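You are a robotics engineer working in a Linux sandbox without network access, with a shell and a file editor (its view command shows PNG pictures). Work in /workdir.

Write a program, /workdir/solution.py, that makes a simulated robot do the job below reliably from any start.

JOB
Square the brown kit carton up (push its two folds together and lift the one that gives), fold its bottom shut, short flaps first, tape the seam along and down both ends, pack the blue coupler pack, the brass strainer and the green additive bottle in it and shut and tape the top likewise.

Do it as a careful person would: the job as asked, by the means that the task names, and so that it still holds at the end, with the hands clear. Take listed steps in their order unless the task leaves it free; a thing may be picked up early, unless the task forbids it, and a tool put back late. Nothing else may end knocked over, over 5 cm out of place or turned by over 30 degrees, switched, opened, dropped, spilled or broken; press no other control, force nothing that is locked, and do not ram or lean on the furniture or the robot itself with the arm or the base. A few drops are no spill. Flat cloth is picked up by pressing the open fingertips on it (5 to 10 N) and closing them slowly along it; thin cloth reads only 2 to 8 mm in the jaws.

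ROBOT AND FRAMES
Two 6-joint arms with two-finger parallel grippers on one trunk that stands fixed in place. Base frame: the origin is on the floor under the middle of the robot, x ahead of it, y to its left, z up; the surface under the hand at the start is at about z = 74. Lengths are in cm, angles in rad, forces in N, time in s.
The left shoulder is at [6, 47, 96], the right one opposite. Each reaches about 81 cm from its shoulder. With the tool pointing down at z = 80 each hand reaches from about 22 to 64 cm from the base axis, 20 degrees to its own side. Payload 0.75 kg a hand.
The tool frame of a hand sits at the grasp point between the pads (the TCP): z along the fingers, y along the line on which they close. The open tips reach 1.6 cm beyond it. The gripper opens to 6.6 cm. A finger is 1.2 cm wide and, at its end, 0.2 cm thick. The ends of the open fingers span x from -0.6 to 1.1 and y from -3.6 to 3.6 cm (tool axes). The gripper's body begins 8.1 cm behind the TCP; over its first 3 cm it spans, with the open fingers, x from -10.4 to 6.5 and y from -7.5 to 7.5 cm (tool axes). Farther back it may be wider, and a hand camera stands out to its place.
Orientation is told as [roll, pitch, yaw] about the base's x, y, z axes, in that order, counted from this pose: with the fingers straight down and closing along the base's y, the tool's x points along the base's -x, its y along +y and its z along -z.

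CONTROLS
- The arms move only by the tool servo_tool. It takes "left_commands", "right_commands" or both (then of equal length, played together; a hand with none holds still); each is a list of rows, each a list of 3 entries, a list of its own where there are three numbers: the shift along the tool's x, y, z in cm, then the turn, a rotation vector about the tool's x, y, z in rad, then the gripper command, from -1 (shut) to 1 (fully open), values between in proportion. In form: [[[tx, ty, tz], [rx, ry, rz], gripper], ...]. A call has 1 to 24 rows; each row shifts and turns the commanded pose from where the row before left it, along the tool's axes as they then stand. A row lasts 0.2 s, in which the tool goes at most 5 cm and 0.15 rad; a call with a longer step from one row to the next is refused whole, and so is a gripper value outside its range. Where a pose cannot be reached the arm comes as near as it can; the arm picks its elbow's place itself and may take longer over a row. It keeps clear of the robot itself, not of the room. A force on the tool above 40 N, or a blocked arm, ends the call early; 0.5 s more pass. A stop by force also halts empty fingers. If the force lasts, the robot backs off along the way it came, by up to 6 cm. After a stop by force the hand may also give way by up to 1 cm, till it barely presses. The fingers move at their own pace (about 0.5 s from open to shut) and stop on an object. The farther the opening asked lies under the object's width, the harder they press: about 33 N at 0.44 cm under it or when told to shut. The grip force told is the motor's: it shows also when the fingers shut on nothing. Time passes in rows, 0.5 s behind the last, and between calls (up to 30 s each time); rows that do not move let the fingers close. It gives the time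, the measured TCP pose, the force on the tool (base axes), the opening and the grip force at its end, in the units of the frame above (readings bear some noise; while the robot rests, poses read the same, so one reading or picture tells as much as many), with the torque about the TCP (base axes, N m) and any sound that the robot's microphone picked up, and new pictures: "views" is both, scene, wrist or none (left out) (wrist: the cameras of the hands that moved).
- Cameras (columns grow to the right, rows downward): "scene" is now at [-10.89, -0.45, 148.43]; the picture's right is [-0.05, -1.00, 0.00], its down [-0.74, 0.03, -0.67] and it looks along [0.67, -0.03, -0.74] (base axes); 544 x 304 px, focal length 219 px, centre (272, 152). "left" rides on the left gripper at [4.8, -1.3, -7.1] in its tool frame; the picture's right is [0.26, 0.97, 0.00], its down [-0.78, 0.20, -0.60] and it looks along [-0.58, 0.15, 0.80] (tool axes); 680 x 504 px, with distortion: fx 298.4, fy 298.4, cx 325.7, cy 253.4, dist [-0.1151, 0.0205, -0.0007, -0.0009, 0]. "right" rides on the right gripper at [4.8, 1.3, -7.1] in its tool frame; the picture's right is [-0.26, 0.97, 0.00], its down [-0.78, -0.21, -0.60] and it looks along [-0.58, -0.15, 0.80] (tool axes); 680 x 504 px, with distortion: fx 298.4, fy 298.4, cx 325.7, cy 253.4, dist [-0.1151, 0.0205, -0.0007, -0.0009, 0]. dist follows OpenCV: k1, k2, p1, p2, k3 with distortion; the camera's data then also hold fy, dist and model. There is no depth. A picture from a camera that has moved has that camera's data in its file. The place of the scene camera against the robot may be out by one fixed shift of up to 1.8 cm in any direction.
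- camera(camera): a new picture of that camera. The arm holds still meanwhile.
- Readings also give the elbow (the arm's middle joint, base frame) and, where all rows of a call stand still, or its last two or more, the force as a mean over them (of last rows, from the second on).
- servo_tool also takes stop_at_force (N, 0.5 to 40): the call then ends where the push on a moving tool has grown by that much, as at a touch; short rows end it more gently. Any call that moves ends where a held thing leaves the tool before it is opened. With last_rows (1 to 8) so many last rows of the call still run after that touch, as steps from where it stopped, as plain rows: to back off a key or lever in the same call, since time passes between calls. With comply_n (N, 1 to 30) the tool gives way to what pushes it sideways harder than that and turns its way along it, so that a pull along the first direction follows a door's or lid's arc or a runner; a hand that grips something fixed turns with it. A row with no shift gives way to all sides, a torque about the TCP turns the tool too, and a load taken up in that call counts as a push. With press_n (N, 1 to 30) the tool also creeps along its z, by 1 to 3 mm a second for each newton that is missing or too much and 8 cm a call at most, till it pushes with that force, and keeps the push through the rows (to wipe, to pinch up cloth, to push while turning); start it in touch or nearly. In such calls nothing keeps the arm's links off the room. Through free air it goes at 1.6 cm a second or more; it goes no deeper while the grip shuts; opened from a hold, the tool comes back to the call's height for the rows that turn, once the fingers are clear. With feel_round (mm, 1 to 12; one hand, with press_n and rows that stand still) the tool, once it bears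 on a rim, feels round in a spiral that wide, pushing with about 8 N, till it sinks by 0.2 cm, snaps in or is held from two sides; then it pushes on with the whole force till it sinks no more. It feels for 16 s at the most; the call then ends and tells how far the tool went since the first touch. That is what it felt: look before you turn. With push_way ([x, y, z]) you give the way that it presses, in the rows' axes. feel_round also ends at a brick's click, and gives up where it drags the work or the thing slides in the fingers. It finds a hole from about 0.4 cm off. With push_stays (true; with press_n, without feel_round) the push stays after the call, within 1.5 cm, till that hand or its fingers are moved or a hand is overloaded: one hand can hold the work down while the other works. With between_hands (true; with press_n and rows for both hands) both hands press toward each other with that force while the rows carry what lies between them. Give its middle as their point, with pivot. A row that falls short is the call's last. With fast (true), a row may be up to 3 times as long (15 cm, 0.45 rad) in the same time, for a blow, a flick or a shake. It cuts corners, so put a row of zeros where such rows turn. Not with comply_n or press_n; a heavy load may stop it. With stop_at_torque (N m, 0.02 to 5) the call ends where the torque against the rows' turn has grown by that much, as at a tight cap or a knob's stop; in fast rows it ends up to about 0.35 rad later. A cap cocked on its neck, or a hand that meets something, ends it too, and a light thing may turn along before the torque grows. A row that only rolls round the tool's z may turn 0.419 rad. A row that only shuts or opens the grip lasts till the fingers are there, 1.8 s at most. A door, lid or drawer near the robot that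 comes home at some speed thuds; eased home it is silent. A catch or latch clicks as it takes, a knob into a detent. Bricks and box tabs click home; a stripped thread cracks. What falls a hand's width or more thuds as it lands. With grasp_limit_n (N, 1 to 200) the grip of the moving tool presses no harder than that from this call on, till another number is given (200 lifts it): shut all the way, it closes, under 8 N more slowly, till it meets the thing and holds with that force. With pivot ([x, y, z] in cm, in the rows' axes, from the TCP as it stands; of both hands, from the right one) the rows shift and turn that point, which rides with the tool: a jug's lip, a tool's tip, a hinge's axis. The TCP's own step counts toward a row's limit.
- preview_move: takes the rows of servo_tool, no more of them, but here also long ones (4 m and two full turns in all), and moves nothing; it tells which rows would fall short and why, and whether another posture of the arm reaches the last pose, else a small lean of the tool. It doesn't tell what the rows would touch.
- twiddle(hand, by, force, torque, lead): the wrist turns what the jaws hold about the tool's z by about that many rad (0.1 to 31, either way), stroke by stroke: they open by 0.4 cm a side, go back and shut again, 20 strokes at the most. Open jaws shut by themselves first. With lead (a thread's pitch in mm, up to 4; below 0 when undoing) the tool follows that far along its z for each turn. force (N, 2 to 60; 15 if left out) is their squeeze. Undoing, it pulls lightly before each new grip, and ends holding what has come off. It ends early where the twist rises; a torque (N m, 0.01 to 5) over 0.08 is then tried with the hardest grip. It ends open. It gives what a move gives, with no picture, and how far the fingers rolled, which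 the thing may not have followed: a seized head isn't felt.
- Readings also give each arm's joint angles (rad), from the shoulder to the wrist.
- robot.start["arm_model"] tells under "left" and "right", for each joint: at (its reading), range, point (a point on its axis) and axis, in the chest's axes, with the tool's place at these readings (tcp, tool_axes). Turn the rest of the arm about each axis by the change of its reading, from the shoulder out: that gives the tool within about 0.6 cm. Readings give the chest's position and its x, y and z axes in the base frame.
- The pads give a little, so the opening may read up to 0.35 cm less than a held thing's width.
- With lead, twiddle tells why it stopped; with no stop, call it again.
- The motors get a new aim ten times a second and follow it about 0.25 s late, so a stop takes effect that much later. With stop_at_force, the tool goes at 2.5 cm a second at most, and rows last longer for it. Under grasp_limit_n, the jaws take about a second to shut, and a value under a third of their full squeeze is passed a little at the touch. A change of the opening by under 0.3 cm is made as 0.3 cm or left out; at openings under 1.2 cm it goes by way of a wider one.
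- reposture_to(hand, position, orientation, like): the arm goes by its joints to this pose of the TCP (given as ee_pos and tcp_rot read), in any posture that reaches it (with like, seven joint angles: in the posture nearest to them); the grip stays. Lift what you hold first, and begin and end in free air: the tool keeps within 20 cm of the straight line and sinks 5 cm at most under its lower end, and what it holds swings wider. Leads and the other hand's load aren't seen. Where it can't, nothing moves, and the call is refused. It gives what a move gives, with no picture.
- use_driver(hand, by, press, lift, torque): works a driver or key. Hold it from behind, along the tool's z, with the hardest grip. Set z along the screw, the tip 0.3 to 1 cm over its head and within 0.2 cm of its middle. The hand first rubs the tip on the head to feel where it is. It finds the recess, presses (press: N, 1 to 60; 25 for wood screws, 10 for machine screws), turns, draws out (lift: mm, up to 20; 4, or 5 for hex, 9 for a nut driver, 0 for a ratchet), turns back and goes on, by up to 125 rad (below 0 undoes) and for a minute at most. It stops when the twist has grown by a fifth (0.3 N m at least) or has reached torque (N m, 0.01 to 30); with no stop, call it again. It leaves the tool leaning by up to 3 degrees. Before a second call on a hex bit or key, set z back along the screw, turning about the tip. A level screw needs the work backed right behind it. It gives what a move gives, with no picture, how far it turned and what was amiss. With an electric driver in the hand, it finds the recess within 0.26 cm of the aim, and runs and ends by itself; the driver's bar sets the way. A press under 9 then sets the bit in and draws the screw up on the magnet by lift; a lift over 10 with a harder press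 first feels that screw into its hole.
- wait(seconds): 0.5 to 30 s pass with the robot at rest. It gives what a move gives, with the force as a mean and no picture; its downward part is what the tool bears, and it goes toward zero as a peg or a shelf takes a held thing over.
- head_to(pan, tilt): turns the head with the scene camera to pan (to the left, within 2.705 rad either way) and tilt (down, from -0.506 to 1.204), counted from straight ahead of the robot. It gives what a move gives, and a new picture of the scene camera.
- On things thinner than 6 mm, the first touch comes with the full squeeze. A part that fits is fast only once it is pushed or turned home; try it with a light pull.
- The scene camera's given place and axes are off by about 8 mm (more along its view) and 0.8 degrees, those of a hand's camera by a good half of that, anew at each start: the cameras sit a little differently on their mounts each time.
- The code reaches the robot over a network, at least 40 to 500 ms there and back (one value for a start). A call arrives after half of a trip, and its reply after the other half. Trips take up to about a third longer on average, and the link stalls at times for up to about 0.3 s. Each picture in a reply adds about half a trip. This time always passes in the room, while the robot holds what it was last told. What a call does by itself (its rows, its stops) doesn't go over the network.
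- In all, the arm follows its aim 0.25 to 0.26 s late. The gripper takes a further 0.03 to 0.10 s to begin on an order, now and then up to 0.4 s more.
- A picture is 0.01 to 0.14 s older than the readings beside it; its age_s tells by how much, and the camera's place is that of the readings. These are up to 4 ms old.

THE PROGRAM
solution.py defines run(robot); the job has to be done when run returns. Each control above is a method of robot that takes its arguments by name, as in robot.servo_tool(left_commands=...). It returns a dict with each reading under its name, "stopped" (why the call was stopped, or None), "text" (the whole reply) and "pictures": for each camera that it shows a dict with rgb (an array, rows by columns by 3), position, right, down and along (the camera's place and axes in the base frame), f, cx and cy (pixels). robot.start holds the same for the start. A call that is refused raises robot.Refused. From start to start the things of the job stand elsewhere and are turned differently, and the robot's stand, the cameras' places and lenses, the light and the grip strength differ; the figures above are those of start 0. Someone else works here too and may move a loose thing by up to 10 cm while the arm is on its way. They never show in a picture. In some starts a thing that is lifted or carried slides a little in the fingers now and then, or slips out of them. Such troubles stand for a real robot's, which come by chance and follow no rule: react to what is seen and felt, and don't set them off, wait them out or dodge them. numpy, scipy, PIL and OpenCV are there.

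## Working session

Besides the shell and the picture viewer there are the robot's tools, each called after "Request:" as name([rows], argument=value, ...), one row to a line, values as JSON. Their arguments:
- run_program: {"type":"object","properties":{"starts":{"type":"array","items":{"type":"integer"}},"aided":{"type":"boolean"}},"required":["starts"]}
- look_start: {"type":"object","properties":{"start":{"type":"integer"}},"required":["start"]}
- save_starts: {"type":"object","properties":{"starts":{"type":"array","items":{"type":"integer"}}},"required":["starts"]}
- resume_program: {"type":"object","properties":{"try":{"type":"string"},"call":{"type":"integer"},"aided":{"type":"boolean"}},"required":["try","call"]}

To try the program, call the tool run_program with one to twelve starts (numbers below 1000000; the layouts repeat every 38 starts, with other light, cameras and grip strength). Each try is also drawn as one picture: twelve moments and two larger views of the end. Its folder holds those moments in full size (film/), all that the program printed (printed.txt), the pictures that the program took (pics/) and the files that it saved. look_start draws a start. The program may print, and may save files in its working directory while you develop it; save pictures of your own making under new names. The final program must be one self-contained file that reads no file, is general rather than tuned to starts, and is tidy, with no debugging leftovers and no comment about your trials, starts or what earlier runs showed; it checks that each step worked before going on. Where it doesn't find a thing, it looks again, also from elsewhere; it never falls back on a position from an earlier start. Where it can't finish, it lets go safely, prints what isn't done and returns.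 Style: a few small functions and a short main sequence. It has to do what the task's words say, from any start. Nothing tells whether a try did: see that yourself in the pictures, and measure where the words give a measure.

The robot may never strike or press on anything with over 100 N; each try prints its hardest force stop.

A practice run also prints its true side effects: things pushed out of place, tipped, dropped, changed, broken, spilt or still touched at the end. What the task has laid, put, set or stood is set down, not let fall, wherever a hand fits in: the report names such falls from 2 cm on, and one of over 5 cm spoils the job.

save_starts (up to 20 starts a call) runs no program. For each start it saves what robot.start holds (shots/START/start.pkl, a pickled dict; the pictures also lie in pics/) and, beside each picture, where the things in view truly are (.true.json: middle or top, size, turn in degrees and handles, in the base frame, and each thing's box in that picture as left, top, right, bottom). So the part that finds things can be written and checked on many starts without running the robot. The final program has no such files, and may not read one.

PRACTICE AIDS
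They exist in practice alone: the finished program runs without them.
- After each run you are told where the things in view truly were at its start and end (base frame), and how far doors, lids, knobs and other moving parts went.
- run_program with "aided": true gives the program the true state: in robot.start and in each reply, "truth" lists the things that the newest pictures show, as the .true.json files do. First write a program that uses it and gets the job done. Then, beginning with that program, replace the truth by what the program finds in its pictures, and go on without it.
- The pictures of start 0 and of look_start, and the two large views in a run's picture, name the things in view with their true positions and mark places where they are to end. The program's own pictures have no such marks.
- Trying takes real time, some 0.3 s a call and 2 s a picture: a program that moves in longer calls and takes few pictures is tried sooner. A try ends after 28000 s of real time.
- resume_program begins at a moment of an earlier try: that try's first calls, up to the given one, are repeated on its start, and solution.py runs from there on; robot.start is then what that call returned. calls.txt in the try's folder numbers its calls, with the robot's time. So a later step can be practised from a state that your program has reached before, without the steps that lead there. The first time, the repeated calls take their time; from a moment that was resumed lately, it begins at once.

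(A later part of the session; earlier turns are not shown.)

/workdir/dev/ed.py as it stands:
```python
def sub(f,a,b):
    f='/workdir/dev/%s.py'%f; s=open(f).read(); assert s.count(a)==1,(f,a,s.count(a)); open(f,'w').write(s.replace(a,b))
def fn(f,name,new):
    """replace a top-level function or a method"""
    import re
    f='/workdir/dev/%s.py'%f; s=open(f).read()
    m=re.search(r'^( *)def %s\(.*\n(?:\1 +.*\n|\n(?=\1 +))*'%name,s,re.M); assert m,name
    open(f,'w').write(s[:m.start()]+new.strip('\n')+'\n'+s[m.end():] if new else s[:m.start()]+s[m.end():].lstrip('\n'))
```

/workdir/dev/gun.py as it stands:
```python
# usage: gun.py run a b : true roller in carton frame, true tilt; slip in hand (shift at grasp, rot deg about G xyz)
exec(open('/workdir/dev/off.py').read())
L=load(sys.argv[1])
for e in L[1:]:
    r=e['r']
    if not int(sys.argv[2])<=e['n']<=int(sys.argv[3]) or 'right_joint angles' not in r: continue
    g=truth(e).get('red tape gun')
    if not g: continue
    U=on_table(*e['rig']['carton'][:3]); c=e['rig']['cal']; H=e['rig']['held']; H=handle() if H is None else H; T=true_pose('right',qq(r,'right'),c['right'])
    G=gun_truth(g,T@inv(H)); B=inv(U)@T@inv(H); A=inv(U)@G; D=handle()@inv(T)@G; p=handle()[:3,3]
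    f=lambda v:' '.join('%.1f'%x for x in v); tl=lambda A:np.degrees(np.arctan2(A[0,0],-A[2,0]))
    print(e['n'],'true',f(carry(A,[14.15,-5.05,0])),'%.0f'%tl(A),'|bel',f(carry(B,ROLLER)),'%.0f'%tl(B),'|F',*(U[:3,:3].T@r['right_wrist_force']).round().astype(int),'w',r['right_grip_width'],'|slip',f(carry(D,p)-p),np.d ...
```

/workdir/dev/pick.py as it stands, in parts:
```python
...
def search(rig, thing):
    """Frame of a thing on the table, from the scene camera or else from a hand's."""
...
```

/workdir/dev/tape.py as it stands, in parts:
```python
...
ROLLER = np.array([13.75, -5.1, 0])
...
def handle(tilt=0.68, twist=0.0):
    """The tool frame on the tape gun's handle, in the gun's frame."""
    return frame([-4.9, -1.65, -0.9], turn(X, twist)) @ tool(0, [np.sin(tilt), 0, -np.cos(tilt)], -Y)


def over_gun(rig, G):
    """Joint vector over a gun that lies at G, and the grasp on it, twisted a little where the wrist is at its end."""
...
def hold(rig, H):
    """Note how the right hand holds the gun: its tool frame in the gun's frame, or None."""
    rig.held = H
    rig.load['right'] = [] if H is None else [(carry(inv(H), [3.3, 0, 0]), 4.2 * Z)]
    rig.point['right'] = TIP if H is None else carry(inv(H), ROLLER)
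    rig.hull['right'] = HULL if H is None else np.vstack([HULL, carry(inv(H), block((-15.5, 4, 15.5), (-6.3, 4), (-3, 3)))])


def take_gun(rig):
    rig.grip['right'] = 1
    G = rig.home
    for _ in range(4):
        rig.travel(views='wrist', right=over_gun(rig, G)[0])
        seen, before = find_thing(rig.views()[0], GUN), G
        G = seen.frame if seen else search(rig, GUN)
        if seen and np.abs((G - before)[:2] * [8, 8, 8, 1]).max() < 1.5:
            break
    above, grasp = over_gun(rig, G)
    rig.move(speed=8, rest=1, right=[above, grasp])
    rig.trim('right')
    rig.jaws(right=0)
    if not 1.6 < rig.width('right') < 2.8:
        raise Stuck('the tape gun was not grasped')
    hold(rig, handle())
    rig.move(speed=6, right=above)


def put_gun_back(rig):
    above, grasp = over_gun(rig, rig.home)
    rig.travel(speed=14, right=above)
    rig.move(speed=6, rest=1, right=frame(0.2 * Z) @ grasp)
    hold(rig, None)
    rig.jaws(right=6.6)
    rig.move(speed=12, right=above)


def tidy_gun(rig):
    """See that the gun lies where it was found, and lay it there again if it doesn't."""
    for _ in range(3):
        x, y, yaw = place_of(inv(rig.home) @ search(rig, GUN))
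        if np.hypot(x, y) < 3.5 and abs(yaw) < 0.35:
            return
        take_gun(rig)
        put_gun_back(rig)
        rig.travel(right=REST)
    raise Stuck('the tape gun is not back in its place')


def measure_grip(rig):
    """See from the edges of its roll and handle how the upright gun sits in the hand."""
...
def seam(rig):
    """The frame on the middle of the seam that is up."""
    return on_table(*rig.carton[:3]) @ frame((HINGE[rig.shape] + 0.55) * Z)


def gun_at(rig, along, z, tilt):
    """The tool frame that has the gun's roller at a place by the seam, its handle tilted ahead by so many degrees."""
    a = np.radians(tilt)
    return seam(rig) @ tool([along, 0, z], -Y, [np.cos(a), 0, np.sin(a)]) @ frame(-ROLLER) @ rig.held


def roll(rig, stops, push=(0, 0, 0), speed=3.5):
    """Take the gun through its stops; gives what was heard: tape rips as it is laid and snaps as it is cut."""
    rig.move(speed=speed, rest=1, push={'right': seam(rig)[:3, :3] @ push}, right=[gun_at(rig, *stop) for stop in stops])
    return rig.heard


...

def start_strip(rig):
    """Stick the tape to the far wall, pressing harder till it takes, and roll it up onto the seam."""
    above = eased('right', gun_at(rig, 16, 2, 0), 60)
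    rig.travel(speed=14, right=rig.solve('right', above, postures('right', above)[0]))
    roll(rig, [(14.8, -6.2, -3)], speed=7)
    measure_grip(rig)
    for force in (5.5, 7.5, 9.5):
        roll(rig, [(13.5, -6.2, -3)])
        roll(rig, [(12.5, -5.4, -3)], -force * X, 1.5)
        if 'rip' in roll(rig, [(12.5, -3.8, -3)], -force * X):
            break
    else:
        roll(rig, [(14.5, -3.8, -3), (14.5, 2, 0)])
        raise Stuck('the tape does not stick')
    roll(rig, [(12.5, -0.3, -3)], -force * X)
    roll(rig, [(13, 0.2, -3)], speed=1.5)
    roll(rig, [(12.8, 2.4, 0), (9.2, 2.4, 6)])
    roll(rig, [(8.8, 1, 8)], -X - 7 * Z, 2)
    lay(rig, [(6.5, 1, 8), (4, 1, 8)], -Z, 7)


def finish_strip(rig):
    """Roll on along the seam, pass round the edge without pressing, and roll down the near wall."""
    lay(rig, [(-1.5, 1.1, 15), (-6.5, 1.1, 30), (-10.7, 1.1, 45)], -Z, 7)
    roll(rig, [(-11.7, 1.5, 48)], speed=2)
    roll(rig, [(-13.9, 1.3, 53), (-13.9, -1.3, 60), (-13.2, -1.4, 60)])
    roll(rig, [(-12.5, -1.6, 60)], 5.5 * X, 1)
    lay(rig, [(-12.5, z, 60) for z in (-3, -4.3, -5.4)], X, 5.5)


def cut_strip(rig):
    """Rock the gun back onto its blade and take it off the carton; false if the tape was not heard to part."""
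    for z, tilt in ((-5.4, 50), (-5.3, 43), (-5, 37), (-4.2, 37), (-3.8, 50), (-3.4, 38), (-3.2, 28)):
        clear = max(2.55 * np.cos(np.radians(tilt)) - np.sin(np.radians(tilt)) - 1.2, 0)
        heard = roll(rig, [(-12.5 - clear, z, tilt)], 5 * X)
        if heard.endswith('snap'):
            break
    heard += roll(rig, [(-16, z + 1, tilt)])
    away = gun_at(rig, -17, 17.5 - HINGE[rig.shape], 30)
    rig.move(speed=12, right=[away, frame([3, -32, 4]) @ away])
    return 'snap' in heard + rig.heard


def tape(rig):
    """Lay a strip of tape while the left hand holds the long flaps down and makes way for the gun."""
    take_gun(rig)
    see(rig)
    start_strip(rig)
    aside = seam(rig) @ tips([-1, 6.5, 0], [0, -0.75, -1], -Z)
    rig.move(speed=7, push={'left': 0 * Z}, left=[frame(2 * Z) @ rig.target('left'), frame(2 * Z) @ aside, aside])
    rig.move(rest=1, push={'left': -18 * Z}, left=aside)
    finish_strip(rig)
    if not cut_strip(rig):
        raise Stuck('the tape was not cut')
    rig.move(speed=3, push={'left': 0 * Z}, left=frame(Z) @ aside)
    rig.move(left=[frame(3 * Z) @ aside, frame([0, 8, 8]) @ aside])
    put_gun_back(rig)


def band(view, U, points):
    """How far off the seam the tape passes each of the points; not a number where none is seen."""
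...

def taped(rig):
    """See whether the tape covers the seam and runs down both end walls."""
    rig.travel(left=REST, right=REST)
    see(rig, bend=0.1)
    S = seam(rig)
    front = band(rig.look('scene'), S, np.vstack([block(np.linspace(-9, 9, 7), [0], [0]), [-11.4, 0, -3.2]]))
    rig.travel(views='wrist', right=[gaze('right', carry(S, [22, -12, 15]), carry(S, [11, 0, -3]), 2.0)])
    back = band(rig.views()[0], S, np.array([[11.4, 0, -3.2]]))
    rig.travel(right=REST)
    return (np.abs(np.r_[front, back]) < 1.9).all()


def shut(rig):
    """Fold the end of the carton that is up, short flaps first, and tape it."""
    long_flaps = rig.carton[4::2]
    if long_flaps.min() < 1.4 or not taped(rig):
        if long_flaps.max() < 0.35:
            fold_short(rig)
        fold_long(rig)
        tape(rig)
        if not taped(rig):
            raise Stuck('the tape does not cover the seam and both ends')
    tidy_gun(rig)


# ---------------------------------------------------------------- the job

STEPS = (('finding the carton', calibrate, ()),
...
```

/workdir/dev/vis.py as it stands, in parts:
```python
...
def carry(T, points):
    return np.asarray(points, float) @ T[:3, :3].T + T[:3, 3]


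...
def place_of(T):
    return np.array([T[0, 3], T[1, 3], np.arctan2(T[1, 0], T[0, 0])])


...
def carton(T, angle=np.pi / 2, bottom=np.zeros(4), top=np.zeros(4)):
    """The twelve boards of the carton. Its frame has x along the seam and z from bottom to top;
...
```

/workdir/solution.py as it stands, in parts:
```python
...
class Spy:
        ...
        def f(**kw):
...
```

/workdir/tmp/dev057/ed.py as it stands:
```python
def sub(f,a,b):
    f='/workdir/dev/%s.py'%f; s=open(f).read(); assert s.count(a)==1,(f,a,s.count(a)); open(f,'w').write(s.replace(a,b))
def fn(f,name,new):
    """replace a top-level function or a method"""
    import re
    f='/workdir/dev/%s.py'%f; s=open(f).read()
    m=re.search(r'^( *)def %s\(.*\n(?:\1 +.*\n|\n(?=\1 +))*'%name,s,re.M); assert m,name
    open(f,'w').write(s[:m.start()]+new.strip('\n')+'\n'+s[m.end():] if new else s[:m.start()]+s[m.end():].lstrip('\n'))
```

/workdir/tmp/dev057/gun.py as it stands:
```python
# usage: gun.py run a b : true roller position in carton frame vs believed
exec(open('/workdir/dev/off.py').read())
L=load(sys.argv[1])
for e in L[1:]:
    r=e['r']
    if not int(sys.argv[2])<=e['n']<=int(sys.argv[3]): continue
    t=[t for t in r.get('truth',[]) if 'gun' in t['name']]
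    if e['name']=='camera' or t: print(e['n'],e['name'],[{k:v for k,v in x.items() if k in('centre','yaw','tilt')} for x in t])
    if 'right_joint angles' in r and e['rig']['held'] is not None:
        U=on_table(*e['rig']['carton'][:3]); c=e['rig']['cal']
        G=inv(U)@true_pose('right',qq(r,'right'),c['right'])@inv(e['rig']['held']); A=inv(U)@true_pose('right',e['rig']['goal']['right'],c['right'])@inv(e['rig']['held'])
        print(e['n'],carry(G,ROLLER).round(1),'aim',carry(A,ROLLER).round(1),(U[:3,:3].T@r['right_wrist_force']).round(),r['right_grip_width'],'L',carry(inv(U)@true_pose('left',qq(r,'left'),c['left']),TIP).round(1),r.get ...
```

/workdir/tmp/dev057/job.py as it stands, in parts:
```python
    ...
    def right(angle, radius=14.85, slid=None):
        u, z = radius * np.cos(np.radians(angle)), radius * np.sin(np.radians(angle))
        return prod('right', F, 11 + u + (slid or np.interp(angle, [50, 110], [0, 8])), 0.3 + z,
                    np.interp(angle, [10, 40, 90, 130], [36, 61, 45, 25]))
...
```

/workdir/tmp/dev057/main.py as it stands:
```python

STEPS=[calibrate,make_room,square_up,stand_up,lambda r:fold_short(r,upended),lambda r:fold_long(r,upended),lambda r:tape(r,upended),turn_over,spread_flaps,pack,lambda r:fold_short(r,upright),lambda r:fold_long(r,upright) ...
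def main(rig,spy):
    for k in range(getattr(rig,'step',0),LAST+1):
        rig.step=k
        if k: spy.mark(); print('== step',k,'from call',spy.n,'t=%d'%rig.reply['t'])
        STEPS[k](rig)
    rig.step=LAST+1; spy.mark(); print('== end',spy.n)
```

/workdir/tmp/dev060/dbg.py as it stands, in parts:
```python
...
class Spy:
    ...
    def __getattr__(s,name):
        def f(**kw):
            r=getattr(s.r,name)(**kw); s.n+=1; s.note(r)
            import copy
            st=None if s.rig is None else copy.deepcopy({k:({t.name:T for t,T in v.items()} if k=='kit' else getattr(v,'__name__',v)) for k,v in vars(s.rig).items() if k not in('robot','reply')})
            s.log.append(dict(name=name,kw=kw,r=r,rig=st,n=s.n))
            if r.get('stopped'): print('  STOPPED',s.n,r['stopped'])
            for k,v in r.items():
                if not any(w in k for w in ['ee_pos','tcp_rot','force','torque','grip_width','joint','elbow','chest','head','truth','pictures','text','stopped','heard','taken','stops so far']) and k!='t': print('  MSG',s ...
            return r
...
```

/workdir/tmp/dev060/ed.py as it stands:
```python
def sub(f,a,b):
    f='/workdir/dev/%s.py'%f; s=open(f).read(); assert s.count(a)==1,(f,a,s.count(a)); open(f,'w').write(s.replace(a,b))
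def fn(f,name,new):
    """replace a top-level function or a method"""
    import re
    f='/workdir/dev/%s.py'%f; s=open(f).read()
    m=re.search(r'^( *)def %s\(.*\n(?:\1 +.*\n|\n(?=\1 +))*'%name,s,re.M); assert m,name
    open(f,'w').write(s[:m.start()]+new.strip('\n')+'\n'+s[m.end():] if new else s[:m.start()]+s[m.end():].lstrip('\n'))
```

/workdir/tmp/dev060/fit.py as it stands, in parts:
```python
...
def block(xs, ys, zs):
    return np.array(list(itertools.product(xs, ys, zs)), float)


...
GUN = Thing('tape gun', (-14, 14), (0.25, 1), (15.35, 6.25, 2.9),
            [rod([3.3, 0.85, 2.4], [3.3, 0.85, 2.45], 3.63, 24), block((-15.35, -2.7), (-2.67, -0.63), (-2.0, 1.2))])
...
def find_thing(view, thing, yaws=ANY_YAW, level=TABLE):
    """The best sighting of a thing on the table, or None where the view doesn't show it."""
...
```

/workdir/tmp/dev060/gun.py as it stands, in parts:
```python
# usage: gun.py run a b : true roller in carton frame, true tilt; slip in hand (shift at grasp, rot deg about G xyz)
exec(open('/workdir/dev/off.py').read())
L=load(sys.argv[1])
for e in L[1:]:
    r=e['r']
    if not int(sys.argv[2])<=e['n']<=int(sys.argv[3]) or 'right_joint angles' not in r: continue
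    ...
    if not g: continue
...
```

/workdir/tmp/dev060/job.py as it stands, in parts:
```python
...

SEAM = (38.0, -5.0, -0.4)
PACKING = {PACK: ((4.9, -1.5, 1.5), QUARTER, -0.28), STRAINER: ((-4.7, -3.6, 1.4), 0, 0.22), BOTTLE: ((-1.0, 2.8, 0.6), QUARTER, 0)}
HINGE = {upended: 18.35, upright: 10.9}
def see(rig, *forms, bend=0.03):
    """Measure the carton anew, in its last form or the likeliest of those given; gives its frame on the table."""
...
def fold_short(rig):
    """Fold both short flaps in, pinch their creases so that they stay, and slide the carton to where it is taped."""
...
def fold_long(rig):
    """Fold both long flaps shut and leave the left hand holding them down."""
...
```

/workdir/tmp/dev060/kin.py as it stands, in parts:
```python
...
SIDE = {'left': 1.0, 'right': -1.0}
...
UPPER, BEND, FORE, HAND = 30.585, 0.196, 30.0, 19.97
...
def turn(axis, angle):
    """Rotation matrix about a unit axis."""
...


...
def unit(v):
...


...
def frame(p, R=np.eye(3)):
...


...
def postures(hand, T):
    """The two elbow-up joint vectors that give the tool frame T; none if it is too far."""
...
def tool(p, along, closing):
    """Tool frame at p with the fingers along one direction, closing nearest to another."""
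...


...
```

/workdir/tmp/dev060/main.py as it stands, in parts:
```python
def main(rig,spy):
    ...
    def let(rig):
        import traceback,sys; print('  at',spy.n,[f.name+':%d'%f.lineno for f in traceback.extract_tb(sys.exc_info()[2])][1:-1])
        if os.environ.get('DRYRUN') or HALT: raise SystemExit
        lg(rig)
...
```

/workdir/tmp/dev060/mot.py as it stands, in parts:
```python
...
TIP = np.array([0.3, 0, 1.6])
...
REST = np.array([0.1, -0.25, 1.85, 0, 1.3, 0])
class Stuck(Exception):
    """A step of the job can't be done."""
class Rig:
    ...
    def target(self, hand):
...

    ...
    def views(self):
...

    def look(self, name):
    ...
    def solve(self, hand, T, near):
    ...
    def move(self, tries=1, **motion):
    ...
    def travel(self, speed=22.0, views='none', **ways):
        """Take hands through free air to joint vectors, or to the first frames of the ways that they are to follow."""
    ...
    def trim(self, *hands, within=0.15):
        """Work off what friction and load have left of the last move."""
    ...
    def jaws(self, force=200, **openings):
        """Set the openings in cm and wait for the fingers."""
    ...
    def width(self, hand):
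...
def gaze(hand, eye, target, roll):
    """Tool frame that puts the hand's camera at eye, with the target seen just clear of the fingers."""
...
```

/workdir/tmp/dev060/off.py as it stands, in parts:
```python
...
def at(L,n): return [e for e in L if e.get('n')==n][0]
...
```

View /workdir/tmp/a.png

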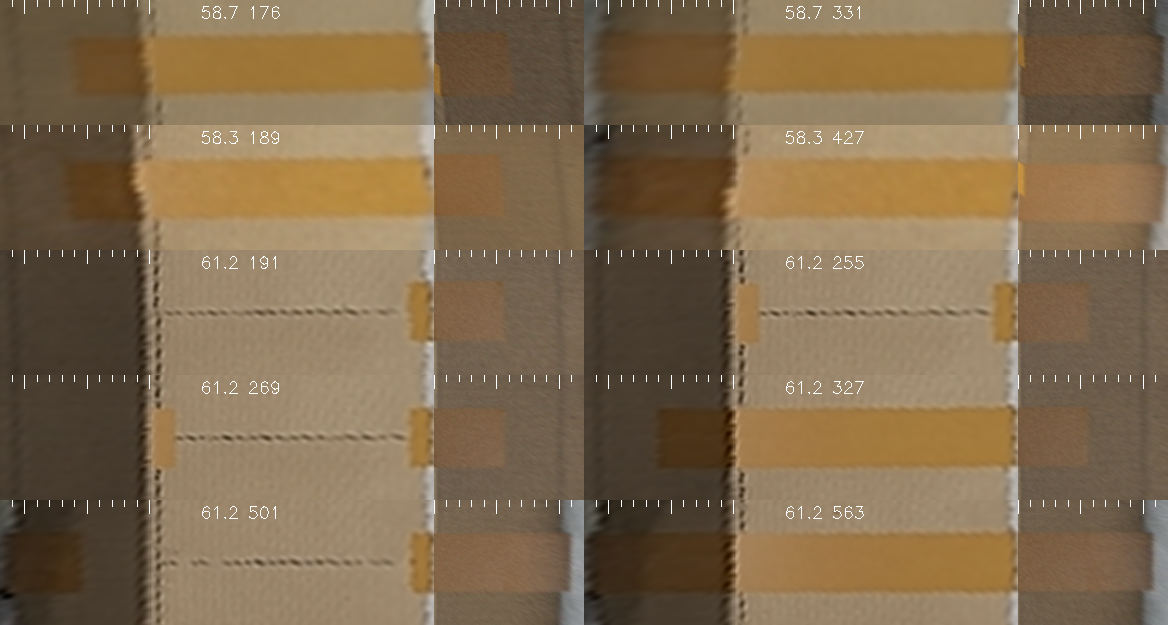

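```bash
cd /workdir
python3 - <<'E'
exec(open('dev/ed.py').read())
fn('mot','eased','''
def eased(hand, T, reach=58.5, point=TIP):
    """The tool frame leant about its fingertips, or another point, toward the shoulder till the arm reaches it."""
    shoulder, pivot = np.array([6.0, 47.0 * SIDE[hand], 96.0]), carry(T, point)
    for _ in range(120):
        wrist = carry(T, -HAND * Z)
        if np.linalg.norm(wrist - shoulder) < reach:
            break
        T = frame(pivot, turn(unit(np.cross(pivot - wrist, pivot - shoulder)), 0.01)) @ frame(-pivot) @ T
    return T
''')
fn('tape','gun_at','''
def gun_at(rig, along, z, tilt):
    """The tool frame that has the gun's roller at a place by the seam, its handle tilted ahead by so many degrees."""
    a = np.radians(tilt)
    T = seam(rig) @ tool([along, 0, z], -Y, [np.cos(a), 0, np.sin(a)]) @ frame(-ROLLER) @ rig.held
    return eased('right', T, 59.8, rig.point['right'])
''')
fn('tape','lay','''
def lay(rig, stops, way, force, speed):
    """Roll through the stops, pressing harder wherever the tape isn't heard to take."""
    most = force + 4
    for stop in stops:
        while 'rip' not in roll(rig, [stop], force * way, speed) and force < most:
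            force += 2
''')
fn('tape','start_strip','''
def start_strip(rig):
    """Stick the tape to the far wall and roll it up onto the seam, passing the edge without pressing."""
    above = gun_at(rig, 16, 2, 0)
    rig.travel(speed=14, right=rig.solve('right', above, postures('right', above)[0]))
    roll(rig, [(14.8, -5.3, -3)], speed=7)
    measure_grip(rig)
    roll(rig, [(13.5, -5.3, -3)])
    lay(rig, [(12.5, z, -3) for z in (-4.5, -2.4, -0.3)], -X, 5.5, 1.5)
    roll(rig, [(13, 0.2, -3)], speed=1.5)
    roll(rig, [(12.8, 2.4, 3), (10.3, 2.4, 6)])
    lay(rig, [(10.1, 1, 8)], -Z, 7, 2)
    lay(rig, [(7, 1, 8), (4, 1, 8)], -Z, 7, 3.5)
''')
fn('tape','finish_strip','''
def finish_strip(rig):
    """Roll on along the seam, pass the edge without pressing, and roll down the near wall."""
    lay(rig, [(-1.5, 1.1, 15), (-6.5, 1.1, 30), (-11.4, 1.1, 46)], -Z, 7, 4)
    roll(rig, [(-12.2, 1.4, 48)], speed=2)
    roll(rig, [(-13.9, 1.3, 53), (-13.9, -1.3, 60), (-13.2, -1.3, 60)])
    lay(rig, [(-12.5, -1.4, 60), (-12.5, -5.1, 60)], X, 5.5, 1.5)
''')
fn('tape','cut_strip','''
def cut_strip(rig):
    """Rock the gun back onto its blade till the tape is heard to part."""
    for z, tilt in ((-5, 50), (-4.8, 43), (-4.5, 37), (-3.8, 37), (-3.5, 50), (-3.2, 38), (-3, 28)):
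        clear = max(2.55 * np.cos(np.radians(tilt)) - np.sin(np.radians(tilt)) - 1.2, 0)
        if roll(rig, [(-12.5 - clear, z, tilt)], 5 * X).endswith('snap'):
            return
    raise Stuck('the tape was not cut')


def lift_gun(rig):
    """Draw the gun off the carton: out from the wall that it is at, up, and away to the right."""
    G = inv(seam(rig)) @ rig.target('right') @ inv(rig.held)
    (along, across, z), tilt = carry(G, ROLLER), np.degrees(np.arctan2(G[0, 0], -G[2, 0]))
    if abs(across) < 10:
        along = 16 * np.sign(along) if z < 0.5 else along
        roll(rig, [(along, z + 1, tilt)])
        away = gun_at(rig, along, 21.5 - HINGE[rig.shape], min(tilt, 30))
        rig.move(speed=12, right=[away, frame([3, -32, 0]) @ away])
''')
sub('tape','''    if not cut_strip(rig):
        raise Stuck('the tape was not cut')
''','''    cut_strip(rig)
    lift_gun(rig)
''')
sub('tape','''            put_gun_back(rig)
    hold(rig, None)''','''            lift_gun(rig)
            put_gun_back(rig)
    hold(rig, None)''')
fn('tape','take_gun','''
def take_gun(rig, G):
    """Grasp the gun that lies near G by its handle, once the hand's camera sees it where it is aimed at."""
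    rig.grip['right'] = 1
    for _ in range(4):
        rig.travel(views='wrist', right=over_gun(rig, G)[0])
        seen, before = find_thing(rig.views()[0], GUN) or find_thing(rig.look('scene'), GUN), G
        if not seen:
            raise Stuck('the tape gun is not in its place')
        G = seen.frame
        if np.abs((G - before)[:2] * [8, 8, 8, 1]).max() < 1.5:
            break
    above, grasp = over_gun(rig, G)
    rig.move(speed=8, rest=1, right=[above, grasp])
    rig.trim('right')
    rig.jaws(right=0)
    if not 1.6 < rig.width('right') < 2.8:
        raise Stuck('the tape gun was not grasped')
    hold(rig, handle())
    rig.move(speed=6, right=above)
''')
fn('tape','tidy_gun','''
def tidy_gun(rig):
    """See that the gun lies where it was found, and lay it there again if it doesn't."""
    for _ in range(3):
        rig.travel(left=REST, right=REST)
        G = search(rig, GUN)
        x, y, yaw = place_of(inv(rig.home) @ G)
        if np.hypot(x, y) < 3.5 and abs(yaw) < 0.35:
            return
        take_gun(rig, G)
        put_gun_back(rig)
    raise Stuck('the tape gun is not back in its place')
''')
sub('tape','''    take_gun(rig)
    see(rig)''','''    take_gun(rig, rig.home)
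    see(rig)''')
fn('tape','taped','''
def taped(rig):
    """See whether the tape covers the seam and runs down both end walls."""
    rig.travel(left=REST, right=REST)
    see(rig, bend=0.1)
    S, tail = seam(rig), block([11.4], [0], (-1.4, -3, -4.7))
    front = band(rig.look('scene'), S, np.vstack([block(np.linspace(-10.2, 10.2, 12), [0], [0]), tail * [-1, 1, 1]]))
    rig.travel(views='wrist', right=[gaze('right', carry(S, [22, -12, 15]), carry(S, [11, 0, -3]), 2.0)])
    back = band(rig.views()[0], S, tail)
    rig.travel(right=REST)
    return (np.abs(np.r_[front, back]) < 1.9).all()
''')
fn('tape','shut','''
def shut(rig):
    """Fold the end of the carton that is up, short flaps first, and tape it."""
    tidy_gun(rig)
    long_flaps = rig.carton[4::2]
    if long_flaps.min() > 1.4 and taped(rig):
        return
    if long_flaps.max() < 0.35:
        fold_short(rig)
    fold_long(rig)
    tape(rig)
    tidy_gun(rig)
    if not taped(rig):
        raise Stuck('the tape does not cover the seam and both ends')
''')
sub('job','SEAM = (38.0, -5.0, -0.4)','SEAM = (38.2, -5.5, -0.47)')
E
python3 dev/gun.py 58.3 359 367 | cut -c1-140; ./mk -r 58.2 107 main
```

```text
359 true -13.0 -1.3 5.0 40 |bel -11.5 -0.1 6.3 45 |F -7 4 -4 w 2.26 |slip -0.1 -0.3 0.4 [ 3  1 -5] snap
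360 true -17.2 -1.0 6.3 38 |bel -15.8 0.1 7.6 42 |F 3 -4 -4 w 2.26 |slip 0.0 -0.4 0.4 [ 2  1 -5] 
361 true -2.0 -29.0 21.8 26 |bel -0.8 -27.9 22.5 30 |F -1 3 -2 w 2.26 |slip -0.1 -0.1 0.2 [ 1  1 -4] 
362 true -1.9 -29.1 21.7 26 |bel -0.8 -28.2 22.3 30 |F 0 2 -3 w 2.26 |slip -0.1 0.0 0.1 [ 2  1 -4] 
363 true -1.9 -29.1 21.7 26 |bel -0.8 -28.1 22.3 30 |F 0 1 -3 w 2.26 |slip -0.0 0.0 0.1 [ 2  1 -4] 
364 true -1.1 -4.7 25.0 -74 |bel -1.6 -5.8 25.4 -78 |F 1 -1 -2 w 2.2 |slip 0.3 -0.1 0.3 [-1  8 -1] 
365 true 45.6 -30.5 2.9 90 |bel 44.1 -38.5 13.3 98 |F 0 0 0 w 0.0 |slip 3.2 -1.7 -8.7 [ 2 11 23] thud
366 true 45.6 -30.5 2.9 90 |bel 44.1 -38.5 13.3 98 |F -1 0 1 w 0.0 |slip 3.2 -1.7 -8.8 [ 2 11 23] 
367 true 45.6 -30.5 2.9 90 |bel 44.0 -38.4 13.3 98 |F -1 1 -2 w 0.0 |slip 3.2 -1.8 -8.7 [ 2 11 23] 
resume runs/058_start2 107
[4@108] [5@183] [6@201] [7@210] [8@274] [end@349]
[ 0.  0. -0.] [0.] [0.] [ 0.  0. -0.] [0.] [0.]
dry done
```

Request:
resume_program(try="058_start2", call=107, aided=true)

```text
start 2: the program ran to its end; ended at 835 s after 242 calls; force stops 0; side effects: none; picture: runs/063_start2/film.png
truly, at the start (base frame, cm): brown kit carton middle [44.3, -7.4, 74.2], turned -65.0 degrees; blue coupler pack middle [35.1, 26.2, 75.7], turned -92.0 degrees; brown kit carton inside top [39.8, -9.5, 81.8], turned -65.0 degrees; brass strainer middle [43.2, 18.4, 75.2], turned 28.0 degrees; green additive bottle middle [54.5, 10.9, 77.9], turned 151.0 degrees; brown kit carton left bottom flap middle [34.7, -7.9, 74.8], turned to 0.0 degrees (shut 90.0, open 0.0); brown kit carton front bottom flap middle [35.8, -11.3, 74.2], turned to 0.0 degrees (shut 90.0, open 0.0); brown kit carton back bottom flap middle [42.0, -24.9, 75.1],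 turned to 0.0 degrees (shut 90.0, open 0.0); brown kit carton left wall middle [42.8, -4.2, 74.8], turned to 2.0 degrees (shut 90.0, open 0.0); brown kit carton back wall middle [50.5, -21.0, 75.1], turned to 178.0 degrees (shut 90.0, open 0.0); brown kit carton left top flap middle [51.0, -0.5, 74.8], turned to 0.0 degrees (shut 90.0, open 0.0); brown kit carton front top flap middle [52.8, -3.5, 74.2], turned to 0.0 degrees (shut 90.0, open 0.0); brown kit carton back top flap middle [59.1, -17.1, 75.1], turned to 0.0 degrees (shut 90.0, open 0.0); red tape gun middle [46.4, -43.8, 76.9], turned 5.0 degrees
truly, at the end (base frame, cm): brown kit carton middle [35.0, -12.3, 79.7], turned 151.0 degrees; blue coupler pack middle [41.7, -9.1, 76.4], turned -117.0 degrees; brown kit carton inside top [38.7, -5.5, 74.8], turned 151.0 degrees; brass strainer middle [32.6, -6.4, 75.8], turned -24.0 degrees; green additive bottle middle [38.3, -2.3, 78.3], turned -119.0 degrees; red tape gun middle [47.1, -43.9, 76.9], turned 6.0 degrees; brown kit carton front top flap middle [36.8, -8.9, 85.3], turned to 90.4 degrees (shut 90.0, open 0.0); brown kit carton left top flap middle [44.8, -9.1, 84.6], turned to 95.4 degrees (shut 90.0, open 0.0); brown kit carton left wall middle [48.2, -10.8, 79.7], turned to 87.4 degrees (shut 90.0, open 0.0)
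truly, parts that move: brown kit carton left bottom flap turns from 90 (shut) to 0 (open) degrees: 0 at the start, 0 to 153.7 on the way, 89.7 at the end; brown kit carton front bottom flap turns from 90 (shut) to 0 (open) degrees: 0 at the start, 0 to 90.4 on the way, 90 at the end; brown kit carton back bottom flap turns from 90 (shut) to 0 (open) degrees: 0 at the start, 0 to 90.4 on the way, 90 at the end; brown kit carton left wall turns from 90 (shut) to 0 (open) degrees: 2 at the start, 2 to 89.3 on the way, 87.4 at the end; brown kit carton back wall turns from 90 (shut) to 0 (open) degrees: 178 at the start, 90.7 to 178 on the way, 92.6 at the end; brown kit carton left top flap turns from 90 (shut) to 0 (open) degrees: 0 at the start, 0 to 158.7 on the way, 95.4 at the end; brown kit carton front top flap turns from 90 (shut) to 0 (open) degrees: 0 at the start, -100.3 to 90.4 on the way, 90.4 at the end; brown kit carton back top flap turns from 90 (shut) to 0 (open) degrees: 0 at the start, -92.5 to 90.4 on the way, 90.3 at the end
[4@108]   STOPPED 117 stopped in row 4 (right hand): the held thing left the tool; the commanded pose is now the measured one
[5@185] [6@203] [7@212] [8@271]   STOPPED 282 stopped in row 1 (left hand): the held thing left the tool; the commanded pose is now the measured one
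[end@349]
[-0.39  0.   -3.31] [0.   0.   0.   0.   0.   0.   0.   0.   0.   0.   0.   0.   0.25 0.25 0.25] [-0.5 -0.5 -0.5] [-0.39  0.   -3.31] [ 0.    0.    0.    0.    0.    0.    0.    0.    0.    0.    0.    0.    0.   -0.25 -0.25] [0.25 0.25 0.25]
```

```bash
cd /workdir; cat > final <<'E'
#!/bin/bash
cd /workdir; (for f in $(cat dev/BASE); do cat dev/$f.py; done) > solution.py; python3 -m py_compile solution.py; wc solution.py
E
chmod +x final; ./final
```

```text
 1476  9537 70433 solution.py
```

Request:
run_program(starts=[103,94])

```text
start 103: the program ran to its end; ended at 1199 s after 539 calls; force stops 0; side effects: none; picture: runs/064_start103/film.png
truly, at the start (base frame, cm): brown kit carton middle [45.8, -8.3, 74.2], turned -76.0 degrees; blue coupler pack middle [63.1, 10.0, 75.7], turned 70.0 degrees; brown kit carton inside top [41.0, -9.5, 81.8], turned -76.0 degrees; brass strainer middle [28.5, 5.8, 75.2], turned -111.0 degrees; green additive bottle middle [43.1, 16.0, 77.9], turned 71.0 degrees; brown kit carton front bottom flap middle [36.7, -10.6, 74.2], turned to 0.0 degrees (shut 90.0, open 0.0); brown kit carton left bottom flap middle [36.2, -7.1, 74.8], turned to 0.0 degrees (shut 90.0, open 0.0); brown kit carton left wall middle [45.0, -4.9, 74.8], turned to 2.0 degrees (shut 90.0, open 0.0); brown kit carton back bottom flap middle [40.4, -25.1, 75.1], turned to 0.0 degrees (shut 90.0, open 0.0); brown kit carton back wall middle [49.5, -22.8, 75.1], turned to 178.0 degrees (shut 90.0, open 0.0); brown kit carton left top flap middle [53.7, -2.7, 74.8], turned to 0.0 degrees (shut 90.0, open 0.0); brown kit carton front top flap middle [54.9, -6.0, 74.2], turned to 0.0 degrees (shut 90.0, open 0.0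); brown kit carton back top flap middle [58.6, -20.5, 75.1], turned to 0.0 degrees (shut 90.0, open 0.0)
truly, at the end (base frame, cm): brown kit carton middle [33.2, -11.0, 79.7], turned 157.0 degrees; blue coupler pack middle [40.5, -6.6, 76.4], turned 67.0 degrees; brown kit carton inside top [36.2, -3.9, 74.8], turned 157.0 degrees; brass strainer middle [30.7, -5.7, 75.8], turned 157.0 degrees; green additive bottle middle [35.7, -1.2, 78.2], turned 68.0 degrees; red tape gun middle [42.6, -59.4, 76.9], turned 6.0 degrees; brown kit carton front top flap middle [34.7, -7.5, 85.3], turned to 90.7 degrees (shut 90.0, open 0.0); brown kit carton left top flap middle [43.1, -6.8, 84.1], turned to 101.8 degrees (shut 90.0, open 0.0); brown kit carton left wall middle [46.5, -8.3, 79.7], turned to 90.5 degrees (shut 90.0, open 0.0)
truly, parts that move: brown kit carton front bottom flap turns from 90 (shut) to 0 (open) degrees: 0 at the start, 0 to 90.6 on the way, 90 at the end; brown kit carton left bottom flap turns from 90 (shut) to 0 (open) degrees: 0 at the start, 0 to 164.4 on the way, 89.7 at the end; brown kit carton left wall turns from 90 (shut) to 0 (open) degrees: 2 at the start, 2 to 135 on the way, 90.5 at the end; brown kit carton back bottom flap turns from 90 (shut) to 0 (open) degrees: 0 at the start, 0 to 90.7 on the way, 90 at the end; brown kit carton back wall turns from 90 (shut) to 0 (open) degrees: 178 at the start, 45 to 178 on the way, 89.5 at the end; brown kit carton left top flap turns from 90 (shut) to 0 (open) degrees: 0 at the start, 0 to 172 on the way, 101.8 at the end; brown kit carton front top flap turns from 90 (shut) to 0 (open) degrees: 0 at the start, -97.7 to 90.8 on the way, 90.7 at the end; brown kit carton back top flap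 turns from 90 (shut) to 0 (open) degrees: 0 at the start, -94.8 to 91 on the way, 90.9 at the end
Trouble: an arm was stopped on its way.
Trouble: the tape was not cut.
Trouble: an arm was stopped on its way.
Trouble: the tape was not cut.
The carton is packed and taped.

start 94: the program ran to its end; ended at 407 s after 148 calls; force stops 0; side effects: none; picture: runs/064_start94/film.png
truly, at the start (base frame, cm): brown kit carton middle [30.3, -10.6, 74.2], turned -87.0 degrees; blue coupler pack middle [61.8, 16.9, 75.7], turned -153.0 degrees; brown kit carton inside top [25.3, -10.8, 81.8], turned -87.0 degrees; brass strainer middle [35.0, 12.3, 75.2], turned 16.0 degrees; green additive bottle middle [51.4, -7.0, 77.9], turned 47.0 degrees; brown kit carton left wall middle [30.1, -7.1, 74.8], turned to 2.0 degrees (shut 90.0, open 0.0); brown kit carton back wall middle [31.1, -25.5, 75.1], turned to 178.0 degrees (shut 90.0, open 0.0); brown kit carton left bottom flap middle [21.1, -7.6, 74.8], turned to 0.0 degrees (shut 90.0, open 0.0); brown kit carton left top flap middle [39.1, -6.6, 74.8], turned to 0.0 degrees (shut 90.0, open 0.0); brown kit carton front top flap middle [39.7, -10.0, 74.2], turned to 0.0 degrees (shut 90.0, open 0.0); brown kit carton back top flap middle [40.5, -25.0, 75.1], turned to 0.0 degrees (shut 90.0, open 0.0); brown kit carton front bottom flap middle [20.9, -11.1, 74.2], turned to 0.0 degrees (shut 90.0, open 0.0); brown kit carton back bottom flap middle [21.8, -26.1, 75.1], turned to 0.0 degrees (shut 90.0, open 0.0); leaflet middle [69.7, -12.5, 87.3], turned -80.0 degrees
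truly, at the end (base frame, cm): brown kit carton middle [30.3, -10.6, 74.2], turned -87.0 degrees; blue coupler pack middle [61.8, 16.9, 75.7], turned -153.0 degrees; brown kit carton inside top [25.3, -10.8, 81.8], turned -87.0 degrees; brass strainer middle [35.0, 12.3, 75.2], turned 16.0 degrees; green additive bottle middle [51.4, -7.0, 77.9], turned 47.0 degrees; red tape gun middle [41.4, -58.8, 76.9], turned 5.0 degrees; brown kit carton right top flap middle [40.3, -28.5, 74.4], turned to -0.0 degrees (shut 90.0, open 0.0); brown kit carton back top flap middle [40.5, -25.0, 75.1], turned to 0.0 degrees (shut 90.0, open 0.0); brown kit carton back wall middle [31.1, -25.5, 75.1], turned to 178.0 degrees (shut 90.0, open 0.0); brown kit carton back bottom flap middle [21.8, -26.1, 75.1], turned to 0.0 degrees (shut 90.0, open 0.0)
truly, parts that move: brown kit carton left wall turns from 90 (shut) to 0 (open) degrees: 2 at the start, 2 to 2 on the way, 2 at the end; brown kit carton back wall turns from 90 (shut) to 0 (open) degrees: 178 at the start, 178 to 178 on the way, 178 at the end; brown kit carton left bottom flap turns from 90 (shut) to 0 (open) degrees: 0 at the start, 0 to 0 on the way, 0 at the end; brown kit carton left top flap turns from 90 (shut) to 0 (open) degrees: 0 at the start, 0 to 0 on the way, 0 at the end; brown kit carton front top flap turns from 90 (shut) to 0 (open) degrees: 0 at the start, 0 to 0 on the way, 0 at the end; brown kit carton back top flap turns from 90 (shut) to 0 (open) degrees: 0 at the start, 0 to 0 on the way, 0 at the end; brown kit carton front bottom flap turns from 90 (shut) to 0 (open) degrees: 0 at the start, 0 to 0 on the way, 0 at the end; brown kit carton back bottom flap turns from 90 (shut) to 0 (open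) degrees: 0 at the start, 0 to 0 on the way, 0 at the end
Trouble: the flat carton was not found.
Trouble: the flat carton was not found.
Trouble: the flat carton was not found.
Trouble: the flat carton was not found.
Not done: finding the carton, making room for the carton, squaring it up, standing it bottom up, shutting and taping its bottom, turning it over, spreading its top flaps, packing the three things, shutting and taping its top.
```

```bash
cd /workdir; head -5 runs/064_start103/calls.txt | cut -c1-250; grep -n -B1 -i "reposture" runs/064_start103/calls.txt | cut -c1-200 | head -50; ls runs/064_start94/pics | head -30 | tr '\n' ' '; cat runs/064_start94/pics/$(ls runs/064_start94/pics | grep left.json | sed -n 2p); sed -n 12,53p dev/off.py
```

```text
1 0.9 s reposture_to
2 1.8 s reposture_to
3 3.2 s head_to
4 8.1 s servo_tool
5 12.6 s servo_tool
1:1 0.9 s reposture_to
2:2 1.8 s reposture_to
--
55-55 113.9 s servo_tool
56:56 114.9 s reposture_to
57:57 115.8 s reposture_to
58:58 116.8 s reposture_to
59:59 117.7 s reposture_to
--
124-124 233.0 s servo_tool
125:125 234.0 s reposture_to
126:126 234.9 s reposture_to
--
185-185 357.8 s servo_tool
186:186 358.9 s reposture_to
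187:187 359.8 s reposture_to
--
361-361 808.2 s servo_tool
362:362 809.7 s reposture_to
363:363 810.7 s reposture_to
--
365-365 813.5 s servo_tool
366:366 814.5 s reposture_to
367:367 815.7 s reposture_to
368-368 817.0 s servo_tool
369:369 818.5 s reposture_to
370:370 819.9 s reposture_to
371-371 821.0 s servo_tool
372:372 822.9 s reposture_to
373:373 823.9 s reposture_to
374:374 824.8 s reposture_to
375:375 826.3 s reposture_to
--
389-389 855.8 s servo_tool
390:390 857.4 s reposture_to
391:391 858.8 s reposture_to
--
395-395 864.7 s servo_tool
396:396 866.2 s reposture_to
397:397 867.1 s reposture_to
--
452-452 989.2 s servo_tool
453:453 990.2 s reposture_to
454:454 991.2 s reposture_to
000_left.json 000_left.png 000_right.json 000_right.png 000_scene.json 000_scene.png 003_scene.json 003_scene.png 004_left.json 004_left.png 004_right.json 004_right.png 005_left.json 005_left.png 005_right.json 005_right.png 007_left.json 007_left.png 007_right.json 007_right.png 008_left.json 008_left.png 008_right.json 008_right.png 010_left.json 010_left.png 010_right.json 010_right.png 011_scene.json 011_scene.png {"position": [25.13, 13.06, 112.67], "right": [0.6278, 0.6936, -0.3533], "down": [0.5176, -0.0329, 0.855], "along": [0.5814, -0.7196, -0.3797], "f": 298.4, "cx": 325.7, "cy": 253.4, "fy": 298.4, "dist": [-0.1151, 0.0205, -0.0007, -0.0009, 0], "model": "radial", "age_s": 0.05}    cal=[e['rig']['cal'] for e in L if e.get('rig')][-1]
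    for i,e in enumerate(L):
        r=e['r']
        if 'left_joint angles' in r: last=r
        if only is not None and e.get('n',i) not in only: continue
        for n,p in r.get('pictures',{}).items():
            v=View(n,p,qq(last,n) if n in SIDE else None).correct(cal); v.i=i; v.n=e.get('n',i); v.truth={t['name'].replace('brown kit carton ',''):t for t in r.get('truth',[])}; v.reply=last; v.rig=e.get('rig'); out.append(v)
    return out
def dots(im,P,col,r=1):
    for p in P:
        if np.isfinite(p).all() and abs(p).max()<3000: cv2.circle(im,(int(round(p[0]*16)),int(round(p[1]*16))),r*16,col,-1,cv2.LINE_AA,4)
def wire(im,v,frames,halves,col=(0,255,255)):
    for T,h in zip(frames,halves):
        for a,s,t in itertools.product(range(3),(-1,1),(-1,1)):
            p=np.roll([0,s,t],a)*h+np.linspace(-h[a],h[a],8)[:,None]*np.eye(3)[a]
            w=carry(T,p)
            if ((w-v.pose[:3,3])@v.pose[:3,2]>2).all(): cv2.polylines(im,[(v.pixels(w)*16).astype(np.int32)],False,col,1,cv2.LINE_AA,4)
def sheet(ims,cols,sc=1,out='/workdir/tmp/a.png'):
    H=max(i.shape[0] for i in ims);W=max(i.shape[1] for i in ims)
    ims=[np.pad(i,((0,H-i.shape[0]),(0,W-i.shape[1]),(0,0))) for i in ims]
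    while len(ims)%cols: ims.append(ims[0]*0)
    cv2.imwrite(out,cv2.resize(np.vstack([np.hstack(ims[i:i+cols]) for i in range(0,len(ims),cols)]),None,fx=sc,fy=sc,interpolation=cv2.INTER_AREA))
def bgr(v): return v.rgb[:,:,::-1].copy()
grav=own_weight
def rows_of(L,n,h):
    """true tool frames and joints commanded in call n"""
    i=[k for k,e in enumerate(L) if e.get('n')==n][0]; e=L[i]; A=e['rig']['aim'][h]; q=e['rig']['goal'][h]; out=[]
    for r in e['kw'].get(h+'_commands',[])[::-1]:
        p=inverse(h,A,q); q=q if p is None else p; out.append((true_pose(h,q,e['rig']['cal'][h]),q)); A=A@inv(nudge(np.r_[r[0],r[1]]))
    return out[::-1]
def at(L,n): return [e for e in L if e.get('n')==n][0]
def truth(e): return {t['name'].replace('brown kit carton ',''):t for t in e['r'].get('truth',[])}
def crop(v,p,w,size=420):
    u=v.pixels(p); im=cv2.resize(cv2.getRectSubPix(bgr(v),(w,w),tuple(u)),(size,size),interpolation=cv2.INTER_CUBIC); cv2.putText(im,'%s%s'%(v.n,v.name[0]),(3,18),0,.6,(0,255,255),2); return im
def gun_truth(g,G0):
    """true gun frame from its truth entry, starting from a guess"""
    from scipy.optimize import least_squares
    c=np.array(g['centre'],float); h=np.array(g['handles'][0])-c
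    def res(w):
        R=turn(w,1)@G0[:3,:3]; lev=np.hypot(*R[:2,0])
        return np.r_[R@[-9.35,-1.65,0]-h,10*lev*wrap(np.arctan2(R[1,0],R[0,0])-np.radians(g['yaw'])),10*(np.arccos(np.clip(R[2,2],-1,1))-np.radians(g['tilt'])),.05*w]
    r=least_squares(res,np.zeros(3)+1e-3); return frame(c+[.5,0,0],turn(r.x,1)@G0[:3,:3])
```

```bash
cd /workdir; sed -i "s/if os.environ.get('DRYRUN') or HALT: raise SystemExit/if os.environ.get('DRYRUN') or HALT or rig.step==0: raise SystemExit/" dev/main.py; python3 - <<'E'
exec(open('dev/ed.py').read())
sub('dbg',"print('  STOPPED',s.n,r['stopped'])","print('  STOP',s.n,r['stopped'][11:].split(';')[0])")
E
./mk main
```

```text
(no output)
```

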